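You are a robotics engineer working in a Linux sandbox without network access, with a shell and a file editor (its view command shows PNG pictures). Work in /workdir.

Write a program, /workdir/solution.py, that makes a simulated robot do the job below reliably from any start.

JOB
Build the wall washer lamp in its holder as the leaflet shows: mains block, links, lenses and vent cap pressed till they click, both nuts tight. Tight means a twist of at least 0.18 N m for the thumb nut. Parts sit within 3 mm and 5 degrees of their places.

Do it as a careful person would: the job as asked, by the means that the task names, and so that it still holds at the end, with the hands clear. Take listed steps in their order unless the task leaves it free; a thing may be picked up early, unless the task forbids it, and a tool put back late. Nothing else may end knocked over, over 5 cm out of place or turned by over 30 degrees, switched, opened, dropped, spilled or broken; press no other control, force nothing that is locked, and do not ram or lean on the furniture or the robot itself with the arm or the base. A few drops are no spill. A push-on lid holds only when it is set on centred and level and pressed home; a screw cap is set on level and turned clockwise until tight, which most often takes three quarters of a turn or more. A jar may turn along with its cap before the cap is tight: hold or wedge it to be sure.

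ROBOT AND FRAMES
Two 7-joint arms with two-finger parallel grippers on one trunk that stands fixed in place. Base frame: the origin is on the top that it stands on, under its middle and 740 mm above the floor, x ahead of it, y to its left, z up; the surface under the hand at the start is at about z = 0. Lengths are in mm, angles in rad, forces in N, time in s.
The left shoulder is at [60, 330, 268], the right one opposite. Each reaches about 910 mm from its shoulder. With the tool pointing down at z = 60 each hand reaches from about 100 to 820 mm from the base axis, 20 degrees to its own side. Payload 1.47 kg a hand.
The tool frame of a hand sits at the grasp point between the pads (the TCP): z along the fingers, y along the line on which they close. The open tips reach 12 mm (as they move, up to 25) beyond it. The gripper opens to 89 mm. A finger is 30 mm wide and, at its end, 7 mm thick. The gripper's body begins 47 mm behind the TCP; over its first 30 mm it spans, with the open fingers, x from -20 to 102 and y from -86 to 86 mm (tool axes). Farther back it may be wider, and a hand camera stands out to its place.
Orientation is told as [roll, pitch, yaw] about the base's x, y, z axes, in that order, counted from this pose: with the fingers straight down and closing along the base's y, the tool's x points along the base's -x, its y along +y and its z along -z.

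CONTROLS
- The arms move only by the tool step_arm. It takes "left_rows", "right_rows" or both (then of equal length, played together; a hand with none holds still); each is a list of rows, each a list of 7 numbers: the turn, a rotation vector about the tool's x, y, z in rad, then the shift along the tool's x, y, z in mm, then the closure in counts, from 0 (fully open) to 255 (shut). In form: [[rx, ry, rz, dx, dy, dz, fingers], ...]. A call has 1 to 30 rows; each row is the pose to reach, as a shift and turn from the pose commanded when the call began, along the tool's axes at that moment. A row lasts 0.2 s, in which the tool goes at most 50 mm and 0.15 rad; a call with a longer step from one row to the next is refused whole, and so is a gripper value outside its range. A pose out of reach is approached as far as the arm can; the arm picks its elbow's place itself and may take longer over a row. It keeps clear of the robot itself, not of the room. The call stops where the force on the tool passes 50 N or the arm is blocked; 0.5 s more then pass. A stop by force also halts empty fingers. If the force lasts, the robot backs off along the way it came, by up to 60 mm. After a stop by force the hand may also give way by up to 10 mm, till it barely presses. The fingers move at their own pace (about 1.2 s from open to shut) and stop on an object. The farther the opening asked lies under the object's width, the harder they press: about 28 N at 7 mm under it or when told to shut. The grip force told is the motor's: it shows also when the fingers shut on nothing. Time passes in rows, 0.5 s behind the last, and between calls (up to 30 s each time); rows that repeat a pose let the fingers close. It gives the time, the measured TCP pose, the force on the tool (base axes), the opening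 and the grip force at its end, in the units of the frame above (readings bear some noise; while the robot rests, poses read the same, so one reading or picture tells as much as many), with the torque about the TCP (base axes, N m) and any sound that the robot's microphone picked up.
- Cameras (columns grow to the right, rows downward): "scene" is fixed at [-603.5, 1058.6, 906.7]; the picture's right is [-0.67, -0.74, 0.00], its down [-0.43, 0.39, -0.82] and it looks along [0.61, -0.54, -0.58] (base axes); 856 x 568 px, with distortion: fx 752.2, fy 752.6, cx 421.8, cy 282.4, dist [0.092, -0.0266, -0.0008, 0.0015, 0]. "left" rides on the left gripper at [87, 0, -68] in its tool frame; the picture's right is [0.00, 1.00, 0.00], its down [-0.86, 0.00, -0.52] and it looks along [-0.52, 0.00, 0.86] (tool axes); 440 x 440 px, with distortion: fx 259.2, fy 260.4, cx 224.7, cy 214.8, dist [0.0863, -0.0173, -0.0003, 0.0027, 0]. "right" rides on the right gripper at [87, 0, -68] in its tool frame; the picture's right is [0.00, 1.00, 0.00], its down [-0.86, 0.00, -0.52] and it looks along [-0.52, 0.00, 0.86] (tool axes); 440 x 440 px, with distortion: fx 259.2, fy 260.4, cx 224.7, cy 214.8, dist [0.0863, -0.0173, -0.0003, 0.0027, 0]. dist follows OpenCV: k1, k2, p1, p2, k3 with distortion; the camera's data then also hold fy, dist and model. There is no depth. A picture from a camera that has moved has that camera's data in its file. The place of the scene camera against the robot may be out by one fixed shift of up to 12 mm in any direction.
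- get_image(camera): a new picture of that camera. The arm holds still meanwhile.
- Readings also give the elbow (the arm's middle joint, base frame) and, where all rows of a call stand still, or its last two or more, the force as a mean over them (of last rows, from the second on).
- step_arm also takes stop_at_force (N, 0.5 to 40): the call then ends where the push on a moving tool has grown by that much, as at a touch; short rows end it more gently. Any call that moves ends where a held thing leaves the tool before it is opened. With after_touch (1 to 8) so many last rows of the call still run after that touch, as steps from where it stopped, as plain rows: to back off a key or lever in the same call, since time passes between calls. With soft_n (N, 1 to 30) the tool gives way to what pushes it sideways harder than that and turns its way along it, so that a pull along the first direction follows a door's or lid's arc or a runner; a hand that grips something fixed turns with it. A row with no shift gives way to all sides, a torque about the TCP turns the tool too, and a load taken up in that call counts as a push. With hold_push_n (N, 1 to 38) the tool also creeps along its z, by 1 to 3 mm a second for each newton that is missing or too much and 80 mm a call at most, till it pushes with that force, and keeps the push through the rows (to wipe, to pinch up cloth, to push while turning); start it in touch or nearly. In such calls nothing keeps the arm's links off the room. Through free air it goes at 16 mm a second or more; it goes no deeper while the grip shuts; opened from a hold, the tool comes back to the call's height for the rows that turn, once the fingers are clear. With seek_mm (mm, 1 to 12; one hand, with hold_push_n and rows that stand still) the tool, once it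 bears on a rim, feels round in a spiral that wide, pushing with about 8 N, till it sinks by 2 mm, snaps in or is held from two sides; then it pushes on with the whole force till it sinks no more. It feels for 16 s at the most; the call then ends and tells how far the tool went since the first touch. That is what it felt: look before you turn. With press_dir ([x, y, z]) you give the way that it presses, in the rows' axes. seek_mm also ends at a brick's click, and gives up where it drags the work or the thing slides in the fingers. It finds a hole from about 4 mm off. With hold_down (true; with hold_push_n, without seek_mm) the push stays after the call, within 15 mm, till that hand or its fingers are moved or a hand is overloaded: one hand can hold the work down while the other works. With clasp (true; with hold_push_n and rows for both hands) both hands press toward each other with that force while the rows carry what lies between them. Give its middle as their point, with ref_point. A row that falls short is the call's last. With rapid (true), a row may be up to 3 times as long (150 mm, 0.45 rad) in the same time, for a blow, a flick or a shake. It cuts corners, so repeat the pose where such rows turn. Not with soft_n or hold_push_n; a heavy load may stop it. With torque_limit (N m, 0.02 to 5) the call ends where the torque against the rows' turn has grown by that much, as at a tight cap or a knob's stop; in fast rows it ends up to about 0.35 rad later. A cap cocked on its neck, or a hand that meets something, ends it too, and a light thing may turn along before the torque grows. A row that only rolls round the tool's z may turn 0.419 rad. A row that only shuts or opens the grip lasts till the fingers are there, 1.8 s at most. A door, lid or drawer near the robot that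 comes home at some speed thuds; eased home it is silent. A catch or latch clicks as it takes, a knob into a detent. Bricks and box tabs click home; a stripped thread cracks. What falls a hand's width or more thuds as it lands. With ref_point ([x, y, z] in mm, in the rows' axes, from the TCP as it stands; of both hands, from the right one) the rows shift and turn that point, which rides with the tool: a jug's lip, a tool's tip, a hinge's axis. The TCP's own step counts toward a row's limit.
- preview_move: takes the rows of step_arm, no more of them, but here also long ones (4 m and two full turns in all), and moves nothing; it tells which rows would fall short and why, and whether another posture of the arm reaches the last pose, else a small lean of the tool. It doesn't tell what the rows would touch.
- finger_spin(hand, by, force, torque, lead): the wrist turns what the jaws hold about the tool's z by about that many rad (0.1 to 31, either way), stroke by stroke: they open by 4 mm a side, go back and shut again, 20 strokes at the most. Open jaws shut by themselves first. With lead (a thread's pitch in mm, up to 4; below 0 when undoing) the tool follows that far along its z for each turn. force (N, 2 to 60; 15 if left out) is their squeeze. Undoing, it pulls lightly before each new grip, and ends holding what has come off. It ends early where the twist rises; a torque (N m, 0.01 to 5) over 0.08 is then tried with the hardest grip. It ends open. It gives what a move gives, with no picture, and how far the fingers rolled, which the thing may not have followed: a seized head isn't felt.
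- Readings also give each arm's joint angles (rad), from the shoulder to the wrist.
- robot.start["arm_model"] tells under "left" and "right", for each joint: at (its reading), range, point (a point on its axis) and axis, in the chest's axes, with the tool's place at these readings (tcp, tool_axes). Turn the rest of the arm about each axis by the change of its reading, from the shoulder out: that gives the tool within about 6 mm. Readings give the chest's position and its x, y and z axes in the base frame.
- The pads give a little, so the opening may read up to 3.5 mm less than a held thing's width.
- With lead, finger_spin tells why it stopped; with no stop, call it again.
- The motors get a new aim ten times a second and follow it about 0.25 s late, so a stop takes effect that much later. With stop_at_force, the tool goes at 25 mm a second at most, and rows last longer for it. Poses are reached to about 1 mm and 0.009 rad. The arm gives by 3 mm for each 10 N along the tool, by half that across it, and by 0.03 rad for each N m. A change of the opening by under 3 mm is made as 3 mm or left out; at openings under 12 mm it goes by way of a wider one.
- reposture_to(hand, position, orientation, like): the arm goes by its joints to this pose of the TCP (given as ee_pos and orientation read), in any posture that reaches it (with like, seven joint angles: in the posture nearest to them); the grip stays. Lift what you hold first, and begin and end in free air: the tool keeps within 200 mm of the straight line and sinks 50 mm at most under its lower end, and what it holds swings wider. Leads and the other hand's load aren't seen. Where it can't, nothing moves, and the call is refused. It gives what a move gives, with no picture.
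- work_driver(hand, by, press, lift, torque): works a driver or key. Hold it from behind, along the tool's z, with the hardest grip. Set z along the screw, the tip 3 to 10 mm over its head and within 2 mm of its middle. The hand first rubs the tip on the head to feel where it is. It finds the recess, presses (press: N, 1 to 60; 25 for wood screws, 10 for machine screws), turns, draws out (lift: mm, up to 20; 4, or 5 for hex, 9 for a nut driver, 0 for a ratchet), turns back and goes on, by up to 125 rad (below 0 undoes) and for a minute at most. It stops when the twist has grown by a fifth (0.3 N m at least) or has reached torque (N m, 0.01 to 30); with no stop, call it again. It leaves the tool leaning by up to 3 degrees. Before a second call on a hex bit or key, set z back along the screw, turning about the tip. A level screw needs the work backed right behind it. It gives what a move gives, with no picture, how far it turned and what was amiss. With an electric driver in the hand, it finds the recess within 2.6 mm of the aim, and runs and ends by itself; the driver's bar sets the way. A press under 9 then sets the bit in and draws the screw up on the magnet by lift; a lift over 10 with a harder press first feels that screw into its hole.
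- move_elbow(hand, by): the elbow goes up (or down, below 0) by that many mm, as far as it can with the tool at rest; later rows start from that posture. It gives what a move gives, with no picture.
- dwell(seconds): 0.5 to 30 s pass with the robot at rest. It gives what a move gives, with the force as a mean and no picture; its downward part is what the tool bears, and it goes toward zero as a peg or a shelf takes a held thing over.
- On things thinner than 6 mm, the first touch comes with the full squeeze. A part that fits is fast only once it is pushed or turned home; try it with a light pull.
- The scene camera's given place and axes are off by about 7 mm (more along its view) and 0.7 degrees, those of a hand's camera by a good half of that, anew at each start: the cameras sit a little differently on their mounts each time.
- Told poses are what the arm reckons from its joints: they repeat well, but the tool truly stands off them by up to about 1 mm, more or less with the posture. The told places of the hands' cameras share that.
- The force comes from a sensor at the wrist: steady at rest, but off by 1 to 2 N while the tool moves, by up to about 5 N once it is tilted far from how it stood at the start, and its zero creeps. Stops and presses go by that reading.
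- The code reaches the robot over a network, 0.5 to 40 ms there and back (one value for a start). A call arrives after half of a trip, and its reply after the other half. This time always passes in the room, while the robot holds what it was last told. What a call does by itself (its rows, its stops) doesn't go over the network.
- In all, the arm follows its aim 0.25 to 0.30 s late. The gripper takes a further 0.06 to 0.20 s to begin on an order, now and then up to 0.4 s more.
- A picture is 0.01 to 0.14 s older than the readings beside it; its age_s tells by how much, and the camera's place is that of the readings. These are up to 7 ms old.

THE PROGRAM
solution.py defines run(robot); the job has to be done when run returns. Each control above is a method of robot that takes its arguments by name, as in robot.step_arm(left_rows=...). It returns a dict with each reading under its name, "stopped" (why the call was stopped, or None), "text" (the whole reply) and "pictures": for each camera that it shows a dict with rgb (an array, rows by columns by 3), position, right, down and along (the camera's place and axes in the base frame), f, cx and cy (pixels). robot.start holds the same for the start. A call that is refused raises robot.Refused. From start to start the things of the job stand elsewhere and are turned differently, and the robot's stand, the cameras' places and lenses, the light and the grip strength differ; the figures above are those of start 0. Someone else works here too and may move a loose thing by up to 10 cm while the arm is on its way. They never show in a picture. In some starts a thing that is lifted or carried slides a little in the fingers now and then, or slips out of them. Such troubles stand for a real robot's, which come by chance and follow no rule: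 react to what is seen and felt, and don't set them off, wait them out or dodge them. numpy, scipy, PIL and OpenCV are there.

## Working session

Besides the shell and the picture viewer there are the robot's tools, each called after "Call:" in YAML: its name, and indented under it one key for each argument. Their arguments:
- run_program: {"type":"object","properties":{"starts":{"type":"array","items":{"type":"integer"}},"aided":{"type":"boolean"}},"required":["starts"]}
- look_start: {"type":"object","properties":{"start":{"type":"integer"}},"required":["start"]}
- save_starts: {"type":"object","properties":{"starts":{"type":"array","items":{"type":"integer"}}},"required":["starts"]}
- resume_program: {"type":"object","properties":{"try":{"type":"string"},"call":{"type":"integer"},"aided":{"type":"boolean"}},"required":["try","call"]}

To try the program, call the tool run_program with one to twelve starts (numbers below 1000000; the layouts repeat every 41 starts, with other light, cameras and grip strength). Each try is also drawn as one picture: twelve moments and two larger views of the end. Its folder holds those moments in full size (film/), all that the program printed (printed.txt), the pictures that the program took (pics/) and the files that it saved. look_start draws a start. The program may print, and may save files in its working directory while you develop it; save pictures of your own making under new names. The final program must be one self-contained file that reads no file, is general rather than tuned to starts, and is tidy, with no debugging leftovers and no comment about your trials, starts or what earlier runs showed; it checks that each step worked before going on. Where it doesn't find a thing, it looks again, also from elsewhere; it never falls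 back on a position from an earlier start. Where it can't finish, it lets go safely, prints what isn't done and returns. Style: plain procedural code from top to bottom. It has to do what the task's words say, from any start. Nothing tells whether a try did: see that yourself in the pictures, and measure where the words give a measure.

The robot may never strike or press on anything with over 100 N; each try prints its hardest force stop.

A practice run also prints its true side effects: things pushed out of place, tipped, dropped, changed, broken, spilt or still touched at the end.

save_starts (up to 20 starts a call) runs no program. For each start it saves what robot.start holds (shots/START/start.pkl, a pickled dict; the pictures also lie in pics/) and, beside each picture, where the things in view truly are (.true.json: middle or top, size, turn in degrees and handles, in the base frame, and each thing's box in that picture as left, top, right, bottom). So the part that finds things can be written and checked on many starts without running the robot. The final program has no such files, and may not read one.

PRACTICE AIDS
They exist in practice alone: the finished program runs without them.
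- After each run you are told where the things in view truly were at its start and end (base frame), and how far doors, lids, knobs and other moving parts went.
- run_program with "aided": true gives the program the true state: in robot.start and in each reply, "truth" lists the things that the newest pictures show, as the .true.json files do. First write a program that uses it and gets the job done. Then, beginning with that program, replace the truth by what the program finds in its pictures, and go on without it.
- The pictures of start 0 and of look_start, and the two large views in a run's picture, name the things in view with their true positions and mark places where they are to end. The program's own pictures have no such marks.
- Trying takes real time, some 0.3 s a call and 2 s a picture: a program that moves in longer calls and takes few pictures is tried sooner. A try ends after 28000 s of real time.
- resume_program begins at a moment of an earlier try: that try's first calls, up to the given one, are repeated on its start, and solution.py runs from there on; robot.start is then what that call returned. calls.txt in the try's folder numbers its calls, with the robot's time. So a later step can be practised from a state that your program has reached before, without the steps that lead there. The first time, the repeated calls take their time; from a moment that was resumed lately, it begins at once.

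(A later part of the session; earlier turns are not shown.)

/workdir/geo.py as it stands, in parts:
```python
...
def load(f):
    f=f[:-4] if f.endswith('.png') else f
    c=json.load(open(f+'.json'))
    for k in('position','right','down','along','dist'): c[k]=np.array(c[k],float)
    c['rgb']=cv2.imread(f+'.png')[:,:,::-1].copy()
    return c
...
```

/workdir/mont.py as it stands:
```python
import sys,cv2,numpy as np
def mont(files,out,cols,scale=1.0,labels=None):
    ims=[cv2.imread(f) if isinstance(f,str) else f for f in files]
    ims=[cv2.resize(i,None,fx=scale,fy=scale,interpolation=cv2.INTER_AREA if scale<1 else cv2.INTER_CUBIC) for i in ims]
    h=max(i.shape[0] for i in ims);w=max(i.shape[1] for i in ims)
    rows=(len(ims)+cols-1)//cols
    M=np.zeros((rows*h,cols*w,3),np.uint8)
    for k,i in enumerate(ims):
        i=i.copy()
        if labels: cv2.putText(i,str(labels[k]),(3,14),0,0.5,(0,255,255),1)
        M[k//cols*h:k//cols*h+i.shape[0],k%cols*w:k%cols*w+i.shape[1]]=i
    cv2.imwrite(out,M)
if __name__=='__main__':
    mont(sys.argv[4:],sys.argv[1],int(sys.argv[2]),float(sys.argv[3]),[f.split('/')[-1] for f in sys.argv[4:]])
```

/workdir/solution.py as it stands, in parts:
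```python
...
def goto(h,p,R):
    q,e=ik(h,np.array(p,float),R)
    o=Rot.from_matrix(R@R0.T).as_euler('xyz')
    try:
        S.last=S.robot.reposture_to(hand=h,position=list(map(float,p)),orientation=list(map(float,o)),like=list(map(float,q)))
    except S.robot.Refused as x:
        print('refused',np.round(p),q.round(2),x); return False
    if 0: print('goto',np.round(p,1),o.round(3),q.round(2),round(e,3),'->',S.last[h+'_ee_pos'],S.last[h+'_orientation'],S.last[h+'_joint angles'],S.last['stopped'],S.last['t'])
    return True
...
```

Call:
run_program:
  starts: [3]

```text
start 3: the program ran to its end; ended at 81 s after 57 calls; force stops 0; side effects: none; picture: runs/011_start3/film.png
truly, at the start (base frame, mm): led driver middle [407.0, 311.0, 11.0], turned -146.0 degrees; led module middle [348.0, 237.0, 7.0], turned -173.0 degrees; reflector middle [357.0, -439.0, 10.0], turned -105.0 degrees; led module middle [417.0, 535.0, 7.0], turned -40.0 degrees; reflector middle [261.0, -241.0, 10.0], turned -129.0 degrees; led module middle [205.0, 341.0, 7.0], turned -128.0 degrees; reflector middle [115.0, -102.0, 10.0], turned 149.0 degrees; lamp cover middle [427.0, -19.0, 26.0], turned -89.0 degrees; mains block middle [162.0, 167.0, 9.0], turned -76.0 degrees; collimator lens middle [485.0, -317.0, 8.0], turned -3.0 degrees; bridge link middle [294.0, 394.0, 7.0], turned -170.0 degrees; collimator lens middle [404.0, -338.0, 8.0], turned 129.0 degrees; bridge link middle [494.0, 323.0, 7.0], turned -144.0 degrees; collimator lens middle [195.0, -251.0, 8.0], turned 83.0 degrees; thumb nut middle [396.0, -234.0, 9.0], turned 6.0 degrees; vent cap middle [433.0, -417.0, 8.0], turned -172.0 degrees
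truly, at the end (base frame, mm): led driver middle [407.0, 311.0, 11.0], turned -146.0 degrees; led module middle [348.0, 237.0, 7.0], turned -173.0 degrees; reflector middle [357.0, -439.0, 10.0], turned -105.0 degrees; led module middle [417.0, 535.0, 7.0], turned -40.0 degrees; reflector middle [261.0, -241.0, 10.0], turned -129.0 degrees; led module middle [205.0, 341.0, 7.0], turned -128.0 degrees; reflector middle [115.0, -102.0, 10.0], turned 149.0 degrees; lamp cover middle [427.0, -19.0, 26.0], turned -89.0 degrees; mains block middle [162.0, 167.0, 9.0], turned -76.0 degrees; collimator lens middle [485.0, -317.0, 8.0], turned -3.0 degrees; bridge link middle [294.0, 394.0, 7.0], turned -170.0 degrees; collimator lens middle [404.0, -338.0, 8.0], turned 129.0 degrees; bridge link middle [494.0, 323.0, 7.0], turned -144.0 degrees; collimator lens middle [195.0, -251.0, 8.0], turned 83.0 degrees; thumb nut middle [161.0, -408.0, 9.0], turned -69.0 degrees; thumb nut middle [396.0, -234.0, 9.0], turned 6.0 degrees
refused [ 161 -408  170] [-0.66 -1.52  0.    3.08 -0.    1.58  1.08] it found no way there; nothing moved
refused [ 161 -408  170] [-0.66 -1.52  0.    3.08 -0.    1.58  1.08] it found no way there; nothing moved
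refused [104. -85.  67.] [ 1.6  -0.08  0.    2.65 -0.29  1.03 -0.33] it found no way there; nothing moved
```

```bash
cd /workdir; python3 -c "
from mont import *
import glob
f=sorted(glob.glob('runs/011_start3/pics/*.png'))[3:]
mont([cv2.imread(x)[::-1,::-1][140:300,135:295] for x in f],'v/m.png',4,2.6)
"
```

```text
(no output)
```

View /workdir/v/m.png

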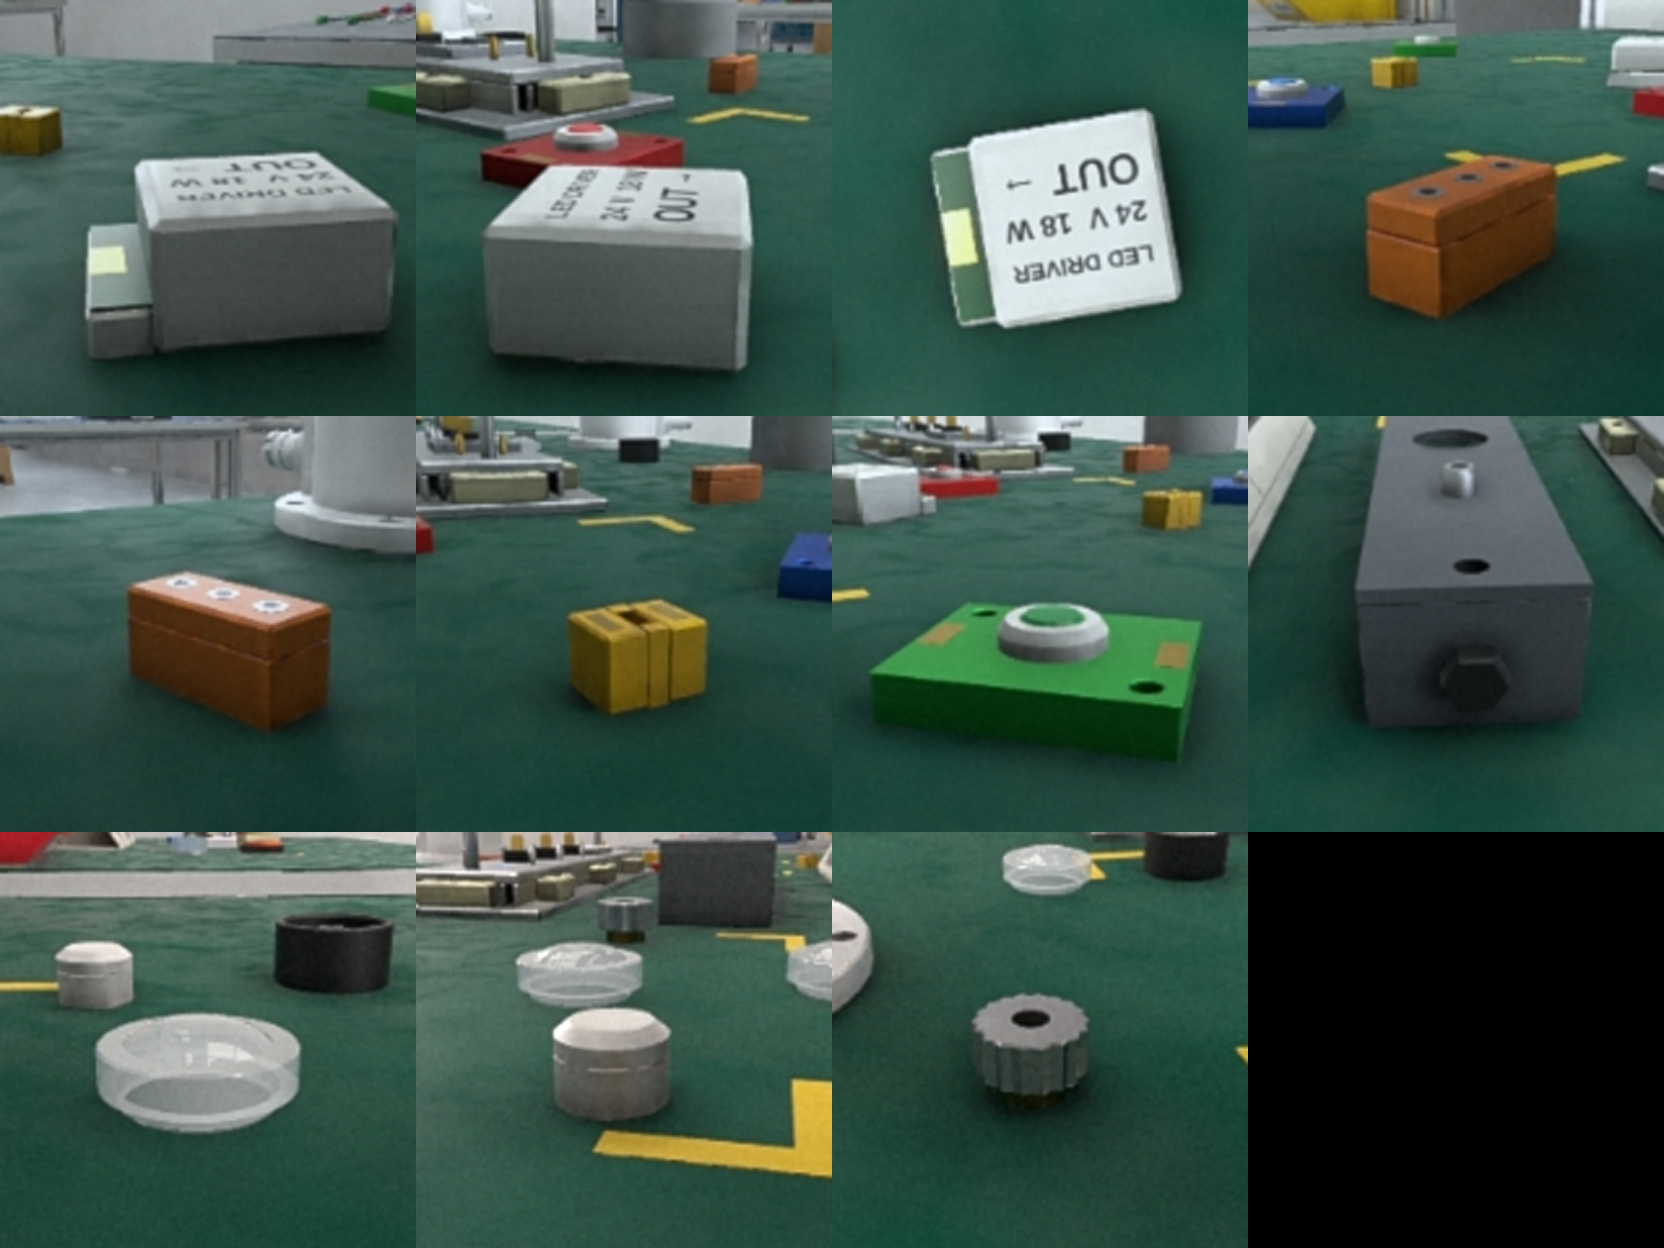

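```bash
cd /workdir
mkdir -p src; cat > src/1_base.py <<'E'
"""Builds the wall washer lamp in its holder, in the order of the leaflet.

The hand cameras survey the bench and are calibrated on the coloured dots of
the lamp's base. Each part is then measured from close by, picked up, set on
its seat by touch, pressed or screwed home, and checked.

Poses are 4 x 4 matrices in the base frame (mm, rad). A part's frame lies at
the middle of its underside, with x along the lamp once it is built in. A
hand's frame lies at the TCP, with z up the wrist and x toward the camera. The
lamp's frame lies on the bench under the green dot, with x toward the blue dot.
"""
from types import SimpleNamespace as Record

import cv2
import numpy as np
from scipy import ndimage
from scipy.optimize import least_squares
from scipy.spatial.transform import Rotation

PI = np.pi


class Failed(Exception):
    """A step did not work."""


# ---------------------------------------------------------------- geometry

def wrap(angle):
    return (angle + PI) % (2 * PI) - PI


def frame(x=0.0, y=0.0, z=0.0, heading=0.0, tilt=0.0, roll=0.0):
    pose = np.eye(4)
    pose[:3, :3] = Rotation.from_euler("ZYX", [heading, tilt, roll]).as_matrix()
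    pose[:3, 3] = x, y, z
    return pose


def inverse(pose):
    return np.linalg.inv(pose)


def place(pose, points):
    return np.asarray(points, float) @ pose[:3, :3].T + pose[:3, 3]


def heading_of(pose):
    return np.arctan2(pose[1, 0], pose[0, 0])


def lean_of(pose):
    return np.arccos(np.clip(pose[2, 2], -1, 1))


def shifted(pose, x=0.0, y=0.0, z=0.0):
    return frame(x, y, z) @ pose


def distance(a, b):
    return np.linalg.norm(a[:2, 3] - b[:2, 3])


def disc(radius, z, x=0.0, y=0.0, count=32):
    angle = np.arange(count) * 2 * PI / count
    return np.c_[x + radius * np.cos(angle), y + radius * np.sin(angle), np.full(count, z)]


def oblong(length, width, z, x=0.0, y=0.0):
    return np.array([[1, 1, 0], [-1, 1, 0], [-1, -1, 0], [1, -1, 0]]) * [length / 2, width / 2, 0] + [x, y, z]


def prism(outline, *levels):
    """A convex body from (size ..., z) levels of a disc or an oblong."""
    return np.vstack([outline(*level) for level in levels])


# ---------------------------------------------------------------- the parts

def shape(colour, bodies, marks, turns=1):
    """Convex bodies, outlines on the upper side, and how many turns about z look alike (0: all)."""
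    points = np.vstack(bodies)
    return Record(colour=colour, bodies=bodies, marks=marks, turns=turns, points=points,
                  height=points[:, 2].max(), radius=np.hypot(*points[:, :2].T).max())


def module_shape(colour):
    return shape(colour, [prism(oblong, (50, 42, 0), (50, 42, 9)), prism(disc, (10, 9), (10, 12), (8, 14))],
                 [disc(5.5, 14), disc(2.4, 9, -18, 15), disc(2.4, 9, 18, -15)], 2)


SHAPES = {
    "driver": shape("pale", [prism(oblong, (41, 40, 0, -4), (41, 40, 20.5, -4), (38, 37, 22, -4)),
                             prism(oblong, (8, 40, 0, 20.5), (8, 40, 9, 20.5))], [oblong(6, 12, 9, 21)]),
    "mains block": shape("orange", [prism(oblong, (16, 36, 0), (16, 36, 17), (14, 34, 18))],
                         [disc(3, 18, 0, y) for y in (-11, 0, 11)], 2),
    "red module": module_shape("red"),
    "green module": module_shape("green"),
    "blue module": module_shape("blue"),
    "link": shape("yellow", [prism(oblong, (20, 16, 0), (20, 16, 13.2), (18.4, 14.4, 14))], [oblong(4, 9.4, 14)], 2),
    "reflector": shape("plain", [prism(disc, (19, 0), (19, 19.5), (18.5, 20))], [disc(15.5, 20)], 0),
    "lens": shape("pale", [prism(disc, (14.5, 0), (19, 4), (19, 12), (5, 16))], [], 0),
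    "nut": shape("pale", [prism(disc, (8, 0), (12.6, 6), (12.6, 18))], [disc(4.3, 18)], 0),
    "vent cap": shape("pale", [prism(disc, (11, 0), (11, 13), (8, 16))], [], 0),
    "cover": shape("plain", [prism(oblong, (320, 58, 0), (320, 58, 41)),
                             prism(disc, (4, 41, -90), (4, 51, -90))],
                   [disc(15, 41, x) for x in (-19, 43, 105)] + [disc(5, 41, x) for x in (-148, 148)]),
}
E
cat > src/2_vision.py <<'E'


# ---------------------------------------------------------------- pictures

def make_view(picture, mount):
    """A picture with its camera, whose told place is corrected by the mount's shift and turn."""
    told = np.eye(4)
    told[:3] = np.column_stack([picture[key] for key in ("right", "down", "along", "position")])
    view = Record(rgb=np.asarray(picture["rgb"], np.float32), told=told, colours=None,
                  focal=np.array([picture["f"], picture.get("fy", picture["f"])]),
                  centre=np.array([picture["cx"], picture["cy"]]),
                  dist=np.array(picture.get("dist", np.zeros(5)), float))
    view.pose = told @ frame(*mount)
    return view


def project(view, points):
    local = (np.asarray(points, float) - view.pose[:3, 3]) @ view.pose[:3, :3]
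    depth = np.maximum(local[..., 2], 1e-3)
    x, y = np.clip(local[..., 0] / depth, -1.3, 1.3), np.clip(local[..., 1] / depth, -1.3, 1.3)
    k1, k2, p1, p2, k3 = view.dist
    r2 = x * x + y * y
    gain = 1 + r2 * (k1 + r2 * (k2 + r2 * k3))
    bent = np.stack([x * gain + 2 * p1 * x * y + p2 * (r2 + 2 * x * x),
                     y * gain + p1 * (r2 + 2 * y * y) + 2 * p2 * x * y], -1)
    return bent * view.focal + view.centre


def on_level(view, points, z):
    """Where the camera's lines of sight through the points meet the level z."""
    eye = view.pose[:3, 3]
    return eye + (points - eye) * ((z - eye[2]) / (points[..., 2] - eye[2]))[..., None]


def sample(image, pixels):
    pixels = np.asarray(pixels, np.float32)
    grid = pixels if pixels.ndim == 3 else pixels[None]
    values = cv2.remap(image, grid[..., 0], grid[..., 1], cv2.INTER_LINEAR, borderMode=cv2.BORDER_REPLICATE)
    return values if pixels.ndim == 3 else values[0]


def in_picture(view, pixels, margin=2):
    return ((pixels >= margin) & (pixels <= np.array(view.rgb.shape[1::-1]) - 1 - margin)).all(-1)


def in_clear_sight(view, pixels):
    """In the picture and away from the corners that the open fingers take up."""
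    offset = (pixels - view.centre) / view.focal
    return in_picture(view, pixels) & ~((offset[..., 1] > 0.12) & (abs(offset[..., 0]) > 0.22))


def ramp(value, low, high):
    return np.clip((value - low) / (high - low), 0, 1)


def colour_maps(view):
    """For each colour name, how much each pixel has that colour (0 to 1)."""
    if view.colours is None:
        hue, saturation, value = cv2.split(cv2.cvtColor(cv2.GaussianBlur(view.rgb, (0, 0), 0.7), cv2.COLOR_RGB2HSV))
        greenish = (abs(hue - 160) < 25) & (saturation > 0.3) & (value > 20)
        mat = [np.median(channel[greenish]) if greenish.mean() > 0.02 else usual
               for channel, usual in ((hue, 160), (saturation, 0.6), (value, 80))]

        def band(low, high):
            off = abs((hue - (low + high) / 2 + 180) % 360 - 180) - (high - low) / 2
            return ramp(off, 3, -3) * ramp(saturation, 0.25, 0.4) * ramp(value, 12, 28)

        grey = ramp(saturation / mat[1], 0.62, 0.42)
        view.colours = {
            "red": band(-25, 10), "orange": band(11, 33), "yellow": band(34, 70), "blue": band(200, 245),
            "green": band(95, mat[0] - 15) * ramp(value / mat[2], 0.4, 0.7),
            "mat": ramp(abs(hue - mat[0]), 22, 14) * (1 - grey),
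            "plain": grey, "pale": grey * ramp(value / mat[2], 0.55, 0.95), "value": value / mat[2]}
    return view.colours


def level_grid(centre, half, step, z):
    """Points of the level z around a centre; columns run along x, rows along y."""
    ticks = np.arange(-int(half / step), int(half / step) + 1) * step
    x, y = np.meshgrid(centre[0] + ticks, centre[1] + ticks)
    return np.dstack([x, y, np.full(x.shape, z)])


def fill_hull(image, points, value=1):
    hull = cv2.convexHull(np.round(np.asarray(points) * 16).astype(np.int32))
    cv2.fillConvexPoly(image, hull, value, shift=4)


# ---------------------------------------------------------------- fitting shapes to pictures

def along_outline(view, corners, spacing=1.5):
    """Points along a closed outline, about a spacing apart in the picture, with their normals there."""
    pixels = project(view, corners)
    sides = np.roll(pixels, -1, 0) - pixels
    lengths = np.maximum(np.linalg.norm(sides, axis=1), 1e-6)
    ends = np.cumsum(lengths)
    count = int(np.clip(ends[-1] / spacing, 8, 260))
    at = (np.arange(count) + 0.5) * ends[-1] / count
    side = np.searchsorted(ends, at)
    part = 1 - (ends[side] - at) / lengths[side]
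    points = corners[side] + (np.roll(corners, -1, 0) - corners)[side] * part[:, None]
    return points, sides[side][:, ::-1] * [1, -1] / lengths[side][:, None]


def model_edges(view, form, pose):
    """The edges that a shape shows in a view: points in its own frame, normals, and which are marks."""
    bodies = [place(pose, body) for body in form.bodies]
    pixels = [project(view, body).astype(np.float32) for body in bodies]
    edges = []
    for body, own in zip(bodies, pixels):
        points, normals = along_outline(view, body[cv2.convexHull(own, returnPoints=False)[:, 0]])
        free = np.ones(len(points), bool)
        for other in pixels:
            if other is not own:
                hull = cv2.convexHull(other)
                free &= [cv2.pointPolygonTest(hull, tuple(pixel), True) < -0.2 for pixel in project(view, points)]
        edges.append((points[free], normals[free], np.zeros(free.sum(), bool)))
    sight = view.pose[:3, 3] - pose[:3, 3]
    if sight @ pose[:3, 2] > 0.3 * np.linalg.norm(sight):
        for mark in form.marks:
            points, normals = along_outline(view, place(pose, mark), 1.0)
            edges.append((points, normals, np.ones(len(points), bool)))
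    points, normals, marks = (np.concatenate(column) for column in zip(*edges))
    seen = in_picture(view, project(view, points), 4)
    return place(inverse(pose), points[seen]), normals[seen], marks[seen]


def edge_offsets(view, pixels, normals, reach):
    """How far along each normal the nearest strong edge lies, and how distinct it is (0 to 1)."""
    steps = np.arange(-reach - 1, reach + 1.01, 0.5)
    line = pixels[:, None] + normals[:, None] * steps[:, None]
    side = (normals[:, ::-1] * [1, -1])[:, None]
    profile = sum(sample(view.rgb, line + side * k) for k in (-1, 0, 1)) / 3
    slope = np.linalg.norm(profile[:, 2:] - profile[:, :-2], axis=2)
    before, middle, after = slope[:, :-2], slope[:, 1:-1], slope[:, 2:]
    peak = (middle >= before) & (middle > after)
    merit = peak * np.sqrt(middle) * np.exp(-0.6 * (steps[2:-2] / reach) ** 2)
    best = np.arange(len(pixels)), merit.argmax(1)
    bend = np.minimum(before[best] - 2 * middle[best] + after[best], -1e-3)
    offsets = steps[2:-2][best[1]] + np.clip(0.25 * (before[best] - after[best]) / bend, -0.5, 0.5)
    level = np.linalg.norm(profile[:, 2:-2][best], axis=1)
    return offsets, peak[best] * ramp(middle[best] / (level + 70), 0.025, 0.075)


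def fit_edges(view, form, pose, free, reaches=(4, 3, 2, 1.5, 1.5), axes=None):
    """Moves a pose along the free ones of (x, y, z, heading, tilt, roll) till the shape's edges meet
    the picture's. Returns the pose and the shares of the outline and of the marks that are met."""
    axes = np.eye(4) if axes is None else axes
    units = np.diag([1, 1, 1, 0.02, 0.02, 0.02])[list(free)]
    outline = marks = 0.0
    for reach in reaches:
        points, normals, is_mark = model_edges(view, form, pose)
        if len(points) < 8:
            return pose, 0.0, 0.0
        pivot = axes.copy()
        pivot[:3, 3] = place(pose, [0, 0, form.height / 2])
        local = inverse(pivot) @ pose
        pixels = project(view, place(pose, points))
        offsets, distinct = edge_offsets(view, pixels, normals, reach)
        slopes = np.column_stack([((project(view, place(pivot @ frame(*unit) @ local, points)) - pixels)
                                   * normals).sum(1) for unit in units])
        step = np.zeros(len(units))
        for width in (reach, reach / 2, reach / 3, reach / 3):
            weights = distinct / (1 + ((offsets - slopes @ step) / width) ** 2) ** 2
            step = np.linalg.solve(slopes.T * weights @ slopes + 0.2 * np.eye(len(units)), slopes.T * weights @ offsets)
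        pose = pivot @ frame(*(step @ units)) @ local
        met = distinct * ramp(abs(offsets - slopes @ step), 1.4, 0.7)
        outline = met[~is_mark].mean() if (~is_mark).any() else met.mean()
        marks = met[is_mark].mean() if is_mark.any() else outline
    return pose, outline, marks


def pixel_size(view, point):
    return np.linalg.norm(point - view.pose[:3, 3]) / view.focal[0]


def colour_matches(view, form, guess, reach, headings):
    """For each heading, the pose near the guess at which the shape covers most of its colour and is
    rimmed by least of it: a list of (merit, pose)."""
    step = max(0.7, 0.8 * pixel_size(view, guess[:3, 3]), form.radius / 90)
    middle = place(guess, [0, 0, form.height / 2])
    rim = int(round(max(4 / step, 3)))
    half = int((form.radius * 1.25 + form.height) / step) + rim
    grid = level_grid(middle, reach + half * step, step, middle[2])
    pixels = project(view, grid)
    colour = sample(colour_maps(view)[form.colour], pixels) * in_picture(view, pixels, 0)
    matches = []
    for heading in headings:
        pose = frame(*middle, heading) @ frame(*-middle) @ guess
        inside = np.zeros((2 * half + 1,) * 2, np.uint8)
        for body in form.bodies:
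            fill_hull(inside, (on_level(view, place(pose, body), middle[2]) - middle)[:, :2] / step + half)
        around = cv2.dilate(inside, cv2.getStructuringElement(cv2.MORPH_ELLIPSE, (2 * rim + 1,) * 2)) - inside
        kernel = (inside / inside.sum() - 0.7 * around / max(around.sum(), 1)).astype(np.float32)
        response = cv2.matchTemplate(colour.astype(np.float32), kernel, cv2.TM_CCORR)
        _, merit, _, (column, row) = cv2.minMaxLoc(response)
        matches.append((merit, shifted(pose, *(grid[row + half, column + half] - middle))))
    return matches


def mean_at(view, name, pose, points):
    return float(sample(colour_maps(view)[name], project(view, place(pose, points))).mean())


def likeness(view, kind, pose):
    """Whether the top shows what tells this kind, so turned, from things of its size and colour (0 to 1)."""
    def darker(inner, outer):
        return ramp(mean_at(view, "value", pose, inner) / mean_at(view, "value", pose, outer), 0.95, 0.7)

    if kind == "driver":
        pad = sample(view.rgb, project(view, place(pose, oblong(1, 5, 9, 22)))).mean(0)
        return ramp((pad[0] - pad[2]) / (pad.max() + 20), -0.05, 0.15)
    if kind == "link":
        return darker(oblong(0.5, 5, 14), oblong(12, 5, 14))
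    if kind == "nut":
        return darker(disc(1.5, 18), disc(8, 18))
    if kind == "vent cap":
        return 1 - darker(disc(1.5, 16), disc(6, 16))
    if kind == "lens":
        return 1 - darker(disc(17, 12), disc(21.5, 12)) if mean_at(view, "mat", pose, disc(5, 14)) < 0.5 else 0.0
    if kind == "reflector":
        return ramp(mean_at(view, "value", pose, disc(17.8, 20)), 1.5, 1.1)
    if kind.endswith("module"):
        return ramp(mean_at(view, "plain", pose, disc(7.8, 14)), 0.05, 0.4)
    return 1.0


def locate(view, kind, guess, reach):
    """Looks for an upright part within reach of the guess. Returns (merit from 0 to 1, pose)."""
    form = SHAPES[kind]
    step = min(PI / 18, 6 / form.radius)
    headings = np.arange(0, 2 * PI / form.turns - 1e-6, step) if form.turns else np.zeros(1)
    matches = colour_matches(view, form, guess, reach, headings)
    best, tried = (0.0, guess), []
    for index in np.argsort([-merit for merit, _ in matches]):
        cover, pose = matches[index]
        turn = headings[index] * form.turns
        if cover < 0.2 or any(abs(wrap(turn - other)) < 0.8 * form.turns for other in tried):
            continue
        tried.append(turn)
        pose, outline, marks = fit_edges(view, form, pose, (0, 1, 3) if form.turns else (0, 1))
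        merit = ramp(cover, 0.1, 0.7) * (0.7 * outline + 0.3 * marks) * (0.5 + 0.5 * likeness(view, kind, pose))
        if merit > best[0]:
            best = merit, pose
    return best
E
cat > build.sh <<'E'
#!/bin/bash
cd /workdir; cat src/*.py > solution.py; cp solution.py sol.py
for f in "$@"; do cat $f.py >> solution.py; done
python3 -c "import ast;ast.parse(open('solution.py').read())"
E
chmod +x build.sh; ./build.sh
cat > vt.py <<'E'
from sol import *
import sol,geo,glob,json,time
from mont import mont
np.set_printoptions(precision=2,suppress=True,linewidth=160)
def V(f,mount=np.zeros(6)): return make_view(geo.load(f),mount)
def overlay(view,form,pose,size=300,text='',pad=1.5):
    pts,n,m=model_edges(view,form,pose); px=project(view,place(pose,pts))
    c=project(view,place(pose,[0,0,form.height/2])); r=max(np.abs(px-c).max()*pad,14) if len(px) else 40; k=size/(2*r)
    M=np.array([[k,0,size/2-k*c[0]],[0,k,size/2-k*c[1]]])
    im=cv2.warpAffine(view.rgb[:,:,::-1].clip(0,255).astype(np.uint8),M,(size,size),flags=cv2.INTER_CUBIC)
    for p in (px-c)*k+size/2: cv2.circle(im,(int(p[0]*16),int(p[1]*16)),12,(255,0,255),-1,cv2.LINE_AA,4)
    cv2.putText(im,text,(3,size-6),0,0.45,(255,255,0),1)
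    return im
E
cat > t1.py <<'E'
from vt import *
x=np.load('cal5.npy'); ml=np.r_[x[:3],x[5],x[4],x[3]]
P='runs/005_start0/pics/'; out=[]
for f,k,p in [('056_left','driver',(213,584)),('060_left','red module',(334,586)),('064_left','red module',(334,586)),('068_left','mains block',(421,647)),('071_left','mains block',(421,647)),('068_left','link',(463,722)),('075_left','link',(463,722)),('078_left','link',(463,722)),('085_right','nut',(280,-227)),('088_right','nut',(280,-227)),('092_right','lens',(364,-65)),('095_right','lens',(364,-65)),('099_right','reflector',(184,-90)),('099_right','vent cap',(102,-74)),('103_right','reflector',(184,-90)),('103_right','lens',(364,-65)),('103_right','vent cap',(102,-74)),('047_left','cover',(426,157))]:
    v=V(P+f,ml if 'left' in f else np.zeros(6));t=time.time()
    m,pose=locate(v,k,frame(*p),20)
    print(f,k,round(m,2),pose[:3,3]-np.r_[p,0],round(np.degrees(heading_of(pose)),1),np.array(fit_edges(v,SHAPES[k],pose,(0,1),(1.5,))[1:]),round(likeness(v,k,pose),2),round(time.time()-t,2))
    out.append(overlay(v,SHAPES[k],pose,pad=1.2))
mont(out,'v/m.png',6)
E
python3 t1.py
```

```text
056_left driver 0.44 [ 0.05 -0.08  0.  ] -165.0 [0.69 0.46] 0.42 0.17
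060_left red module 0.88 [ 0.16  0.08 -0.  ] 111.9 [0.93 0.75] 1.0 0.1
064_left red module 0.86 [ 0.26 -0.08  0.  ] 112.6 [0.89 0.82] 1.0 0.1
068_left mains block 0.96 [ 0.61 -0.14  0.  ] 123.5 [0.95 1.  ] 1.0 0.08
071_left mains block 0.96 [ 0.69 -0.18  0.  ] 124.2 [0.94 1.  ] 1.0 0.08
068_left link 0.82 [-0.13  0.06  0.  ] 99.2 [0.85 0.77] 1.0 0.06
075_left link 0.89 [0.02 0.1  0.  ] 99.9 [0.95 0.7 ] 1.0 0.06
078_left link 0.93 [0.14 0.23 0.  ] 99.1 [0.97 0.82] 1.0 0.05
085_right nut 0.89 [ 0.69 -1.26  0.  ] 0.0 [0.84 1.  ] 1.0 0.03
088_right nut 1.0 [ 1.01 -0.41  0.  ] 0.0 [1. 1.] 1.0 0.03
092_right lens 0.61 [ 0.51 -0.13  0.  ] 0.0 [0.61 0.61] 1.0 0.03
095_right lens 0.69 [-0.22 -0.59  0.  ] 0.0 [0.68 0.68] 1.0 0.03
099_right reflector 0.63 [ 0.86 -1.4   0.  ] 0.0 [0.66 0.53] 1.0 0.03
099_right vent cap 0.57 [-2.18 -1.43  0.  ] 0.0 [0.57 0.57] 1.0 0.03
103_right reflector 0.67 [-0.7  -1.35  0.  ] 0.0 [0.63 0.87] 1.0 0.02
103_right lens 1.0 [0.75 0.18 0.  ] 0.0 [1. 1.] 1.0 0.02
103_right vent cap 0.89 [-0.76 -0.55  0.  ] 0.0 [0.89 0.89] 1.0 0.03
047_left cover 0.65 [1.4  5.07 0.  ] 82.4 [0.89 0.07] 1.0 0.64
```

View /workdir/v/m.png

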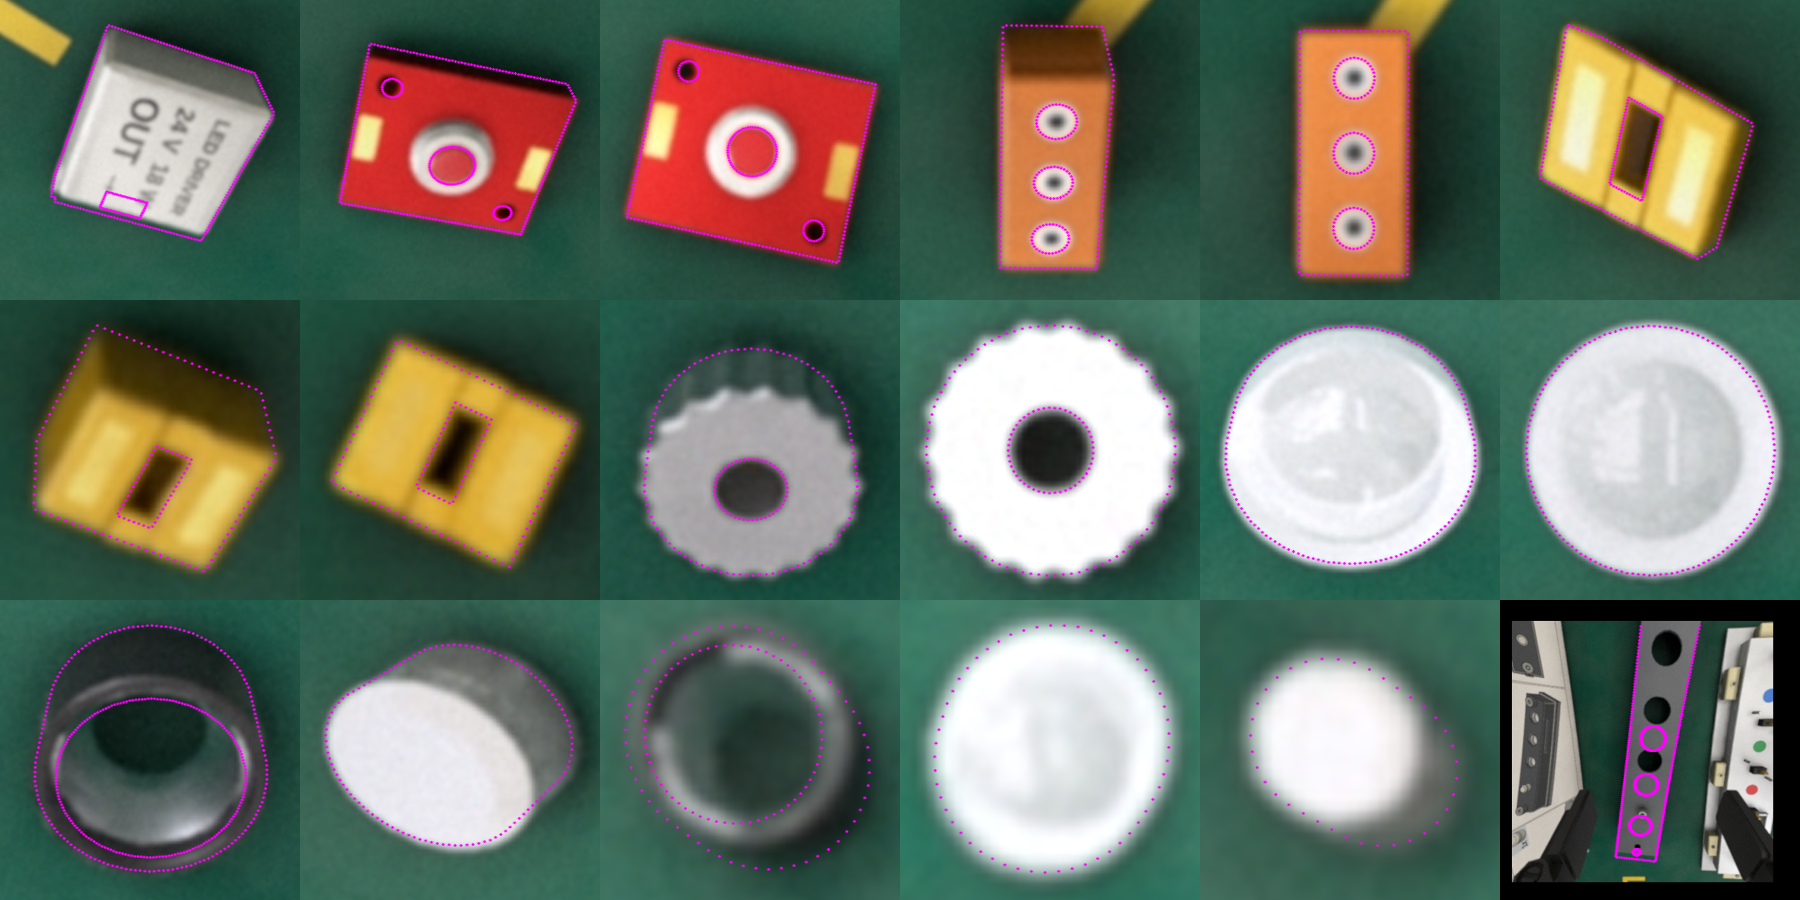

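```bash
cd /workdir && ls && cat build.sh && cat src/1_base.py
```

```text
build.sh
cal0.py
cal1.py
cal5.npy
exp1.py
geo.py
kin0.py
mont.py
mos.py
pics
runs
shots
side.py
sol.py
solution.py
src
start0
stats.py
t1.py
v
vt.py
xlib.py
#!/bin/bash
cd /workdir; cat src/*.py > solution.py; cp solution.py sol.py
for f in "$@"; do cat $f.py >> solution.py; done
python3 -c "import ast;ast.parse(open('solution.py').read())"
"""Builds the wall washer lamp in its holder, in the order of the leaflet.

The hand cameras survey the bench and are calibrated on the coloured dots of
the lamp's base. Each part is then measured from close by, picked up, set on
its seat by touch, pressed or screwed home, and checked.

Poses are 4 x 4 matrices in the base frame (mm, rad). A part's frame lies at
the middle of its underside, with x along the lamp once it is built in. A
hand's frame lies at the TCP, with z up the wrist and x toward the camera. The
lamp's frame lies on the bench under the green dot, with x toward the blue dot.
"""
from types import SimpleNamespace as Record

import cv2
import numpy as np
from scipy import ndimage
from scipy.optimize import least_squares
from scipy.spatial.transform import Rotation

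PI = np.pi


class Failed(Exception):
    """A step did not work."""


# ---------------------------------------------------------------- geometry

def wrap(angle):
    return (angle + PI) % (2 * PI) - PI


def frame(x=0.0, y=0.0, z=0.0, heading=0.0, tilt=0.0, roll=0.0):
    pose = np.eye(4)
    pose[:3, :3] = Rotation.from_euler("ZYX", [heading, tilt, roll]).as_matrix()
    pose[:3, 3] = x, y, z
    return pose


def inverse(pose):
    return np.linalg.inv(pose)


def place(pose, points):
    return np.asarray(points, float) @ pose[:3, :3].T + pose[:3, 3]


def heading_of(pose):
    return np.arctan2(pose[1, 0], pose[0, 0])


def lean_of(pose):
    return np.arccos(np.clip(pose[2, 2], -1, 1))


def shifted(pose, x=0.0, y=0.0, z=0.0):
    return frame(x, y, z) @ pose


def distance(a, b):
    return np.linalg.norm(a[:2, 3] - b[:2, 3])


def disc(radius, z, x=0.0, y=0.0, count=32):
    angle = np.arange(count) * 2 * PI / count
    return np.c_[x + radius * np.cos(angle), y + radius * np.sin(angle), np.full(count, z)]


def oblong(length, width, z, x=0.0, y=0.0):
    return np.array([[1, 1, 0], [-1, 1, 0], [-1, -1, 0], [1, -1, 0]]) * [length / 2, width / 2, 0] + [x, y, z]


def prism(outline, *levels):
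    """A convex body from (size ..., z) levels of a disc or an oblong."""
    return np.vstack([outline(*level) for level in levels])


# ---------------------------------------------------------------- the parts

def shape(colour, bodies, marks, turns=1):
    """Convex bodies, outlines on the upper side, and how many turns about z look alike (0: all)."""
    points = np.vstack(bodies)
    return Record(colour=colour, bodies=bodies, marks=marks, turns=turns, points=points,
                  height=points[:, 2].max(), radius=np.hypot(*points[:, :2].T).max())


def module_shape(colour):
    return shape(colour, [prism(oblong, (50, 42, 0), (50, 42, 9)), prism(disc, (10, 9), (10, 12), (8, 14))],
                 [disc(5.5, 14), disc(2.4, 9, -18, 15), disc(2.4, 9, 18, -15)], 2)


SHAPES = {
    "driver": shape("pale", [prism(oblong, (41, 40, 0, -4), (41, 40, 20.5, -4), (38, 37, 22, -4)),
                             prism(oblong, (8, 40, 0, 20.5), (8, 40, 9, 20.5))], [oblong(6, 12, 9, 21)]),
    "mains block": shape("orange", [prism(oblong, (16, 36, 0), (16, 36, 17), (14, 34, 18))],
                         [disc(3, 18, 0, y) for y in (-11, 0, 11)], 2),
    "red module": module_shape("red"),
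    "green module": module_shape("green"),
    "blue module": module_shape("blue"),
    "link": shape("yellow", [prism(oblong, (20, 16, 0), (20, 16, 13.2), (18.4, 14.4, 14))], [oblong(4, 9.4, 14)], 2),
    "reflector": shape("plain", [prism(disc, (19, 0), (19, 19.5), (18.5, 20))], [disc(15.5, 20)], 0),
    "lens": shape("pale", [prism(disc, (14.5, 0), (19, 4), (19, 12), (5, 16))], [], 0),
    "nut": shape("pale", [prism(disc, (8, 0), (12.6, 6), (12.6, 18))], [disc(4.3, 18)], 0),
    "vent cap": shape("pale", [prism(disc, (11, 0), (11, 13), (8, 16))], [], 0),
    "cover": shape("plain", [prism(oblong, (320, 58, 0), (320, 58, 41)),
                             prism(disc, (4, 41, -90), (4, 51, -90))],
                   [disc(15, 41, x) for x in (-19, 43, 105)] + [disc(5, 41, x) for x in (-148, 148)]),
}
```

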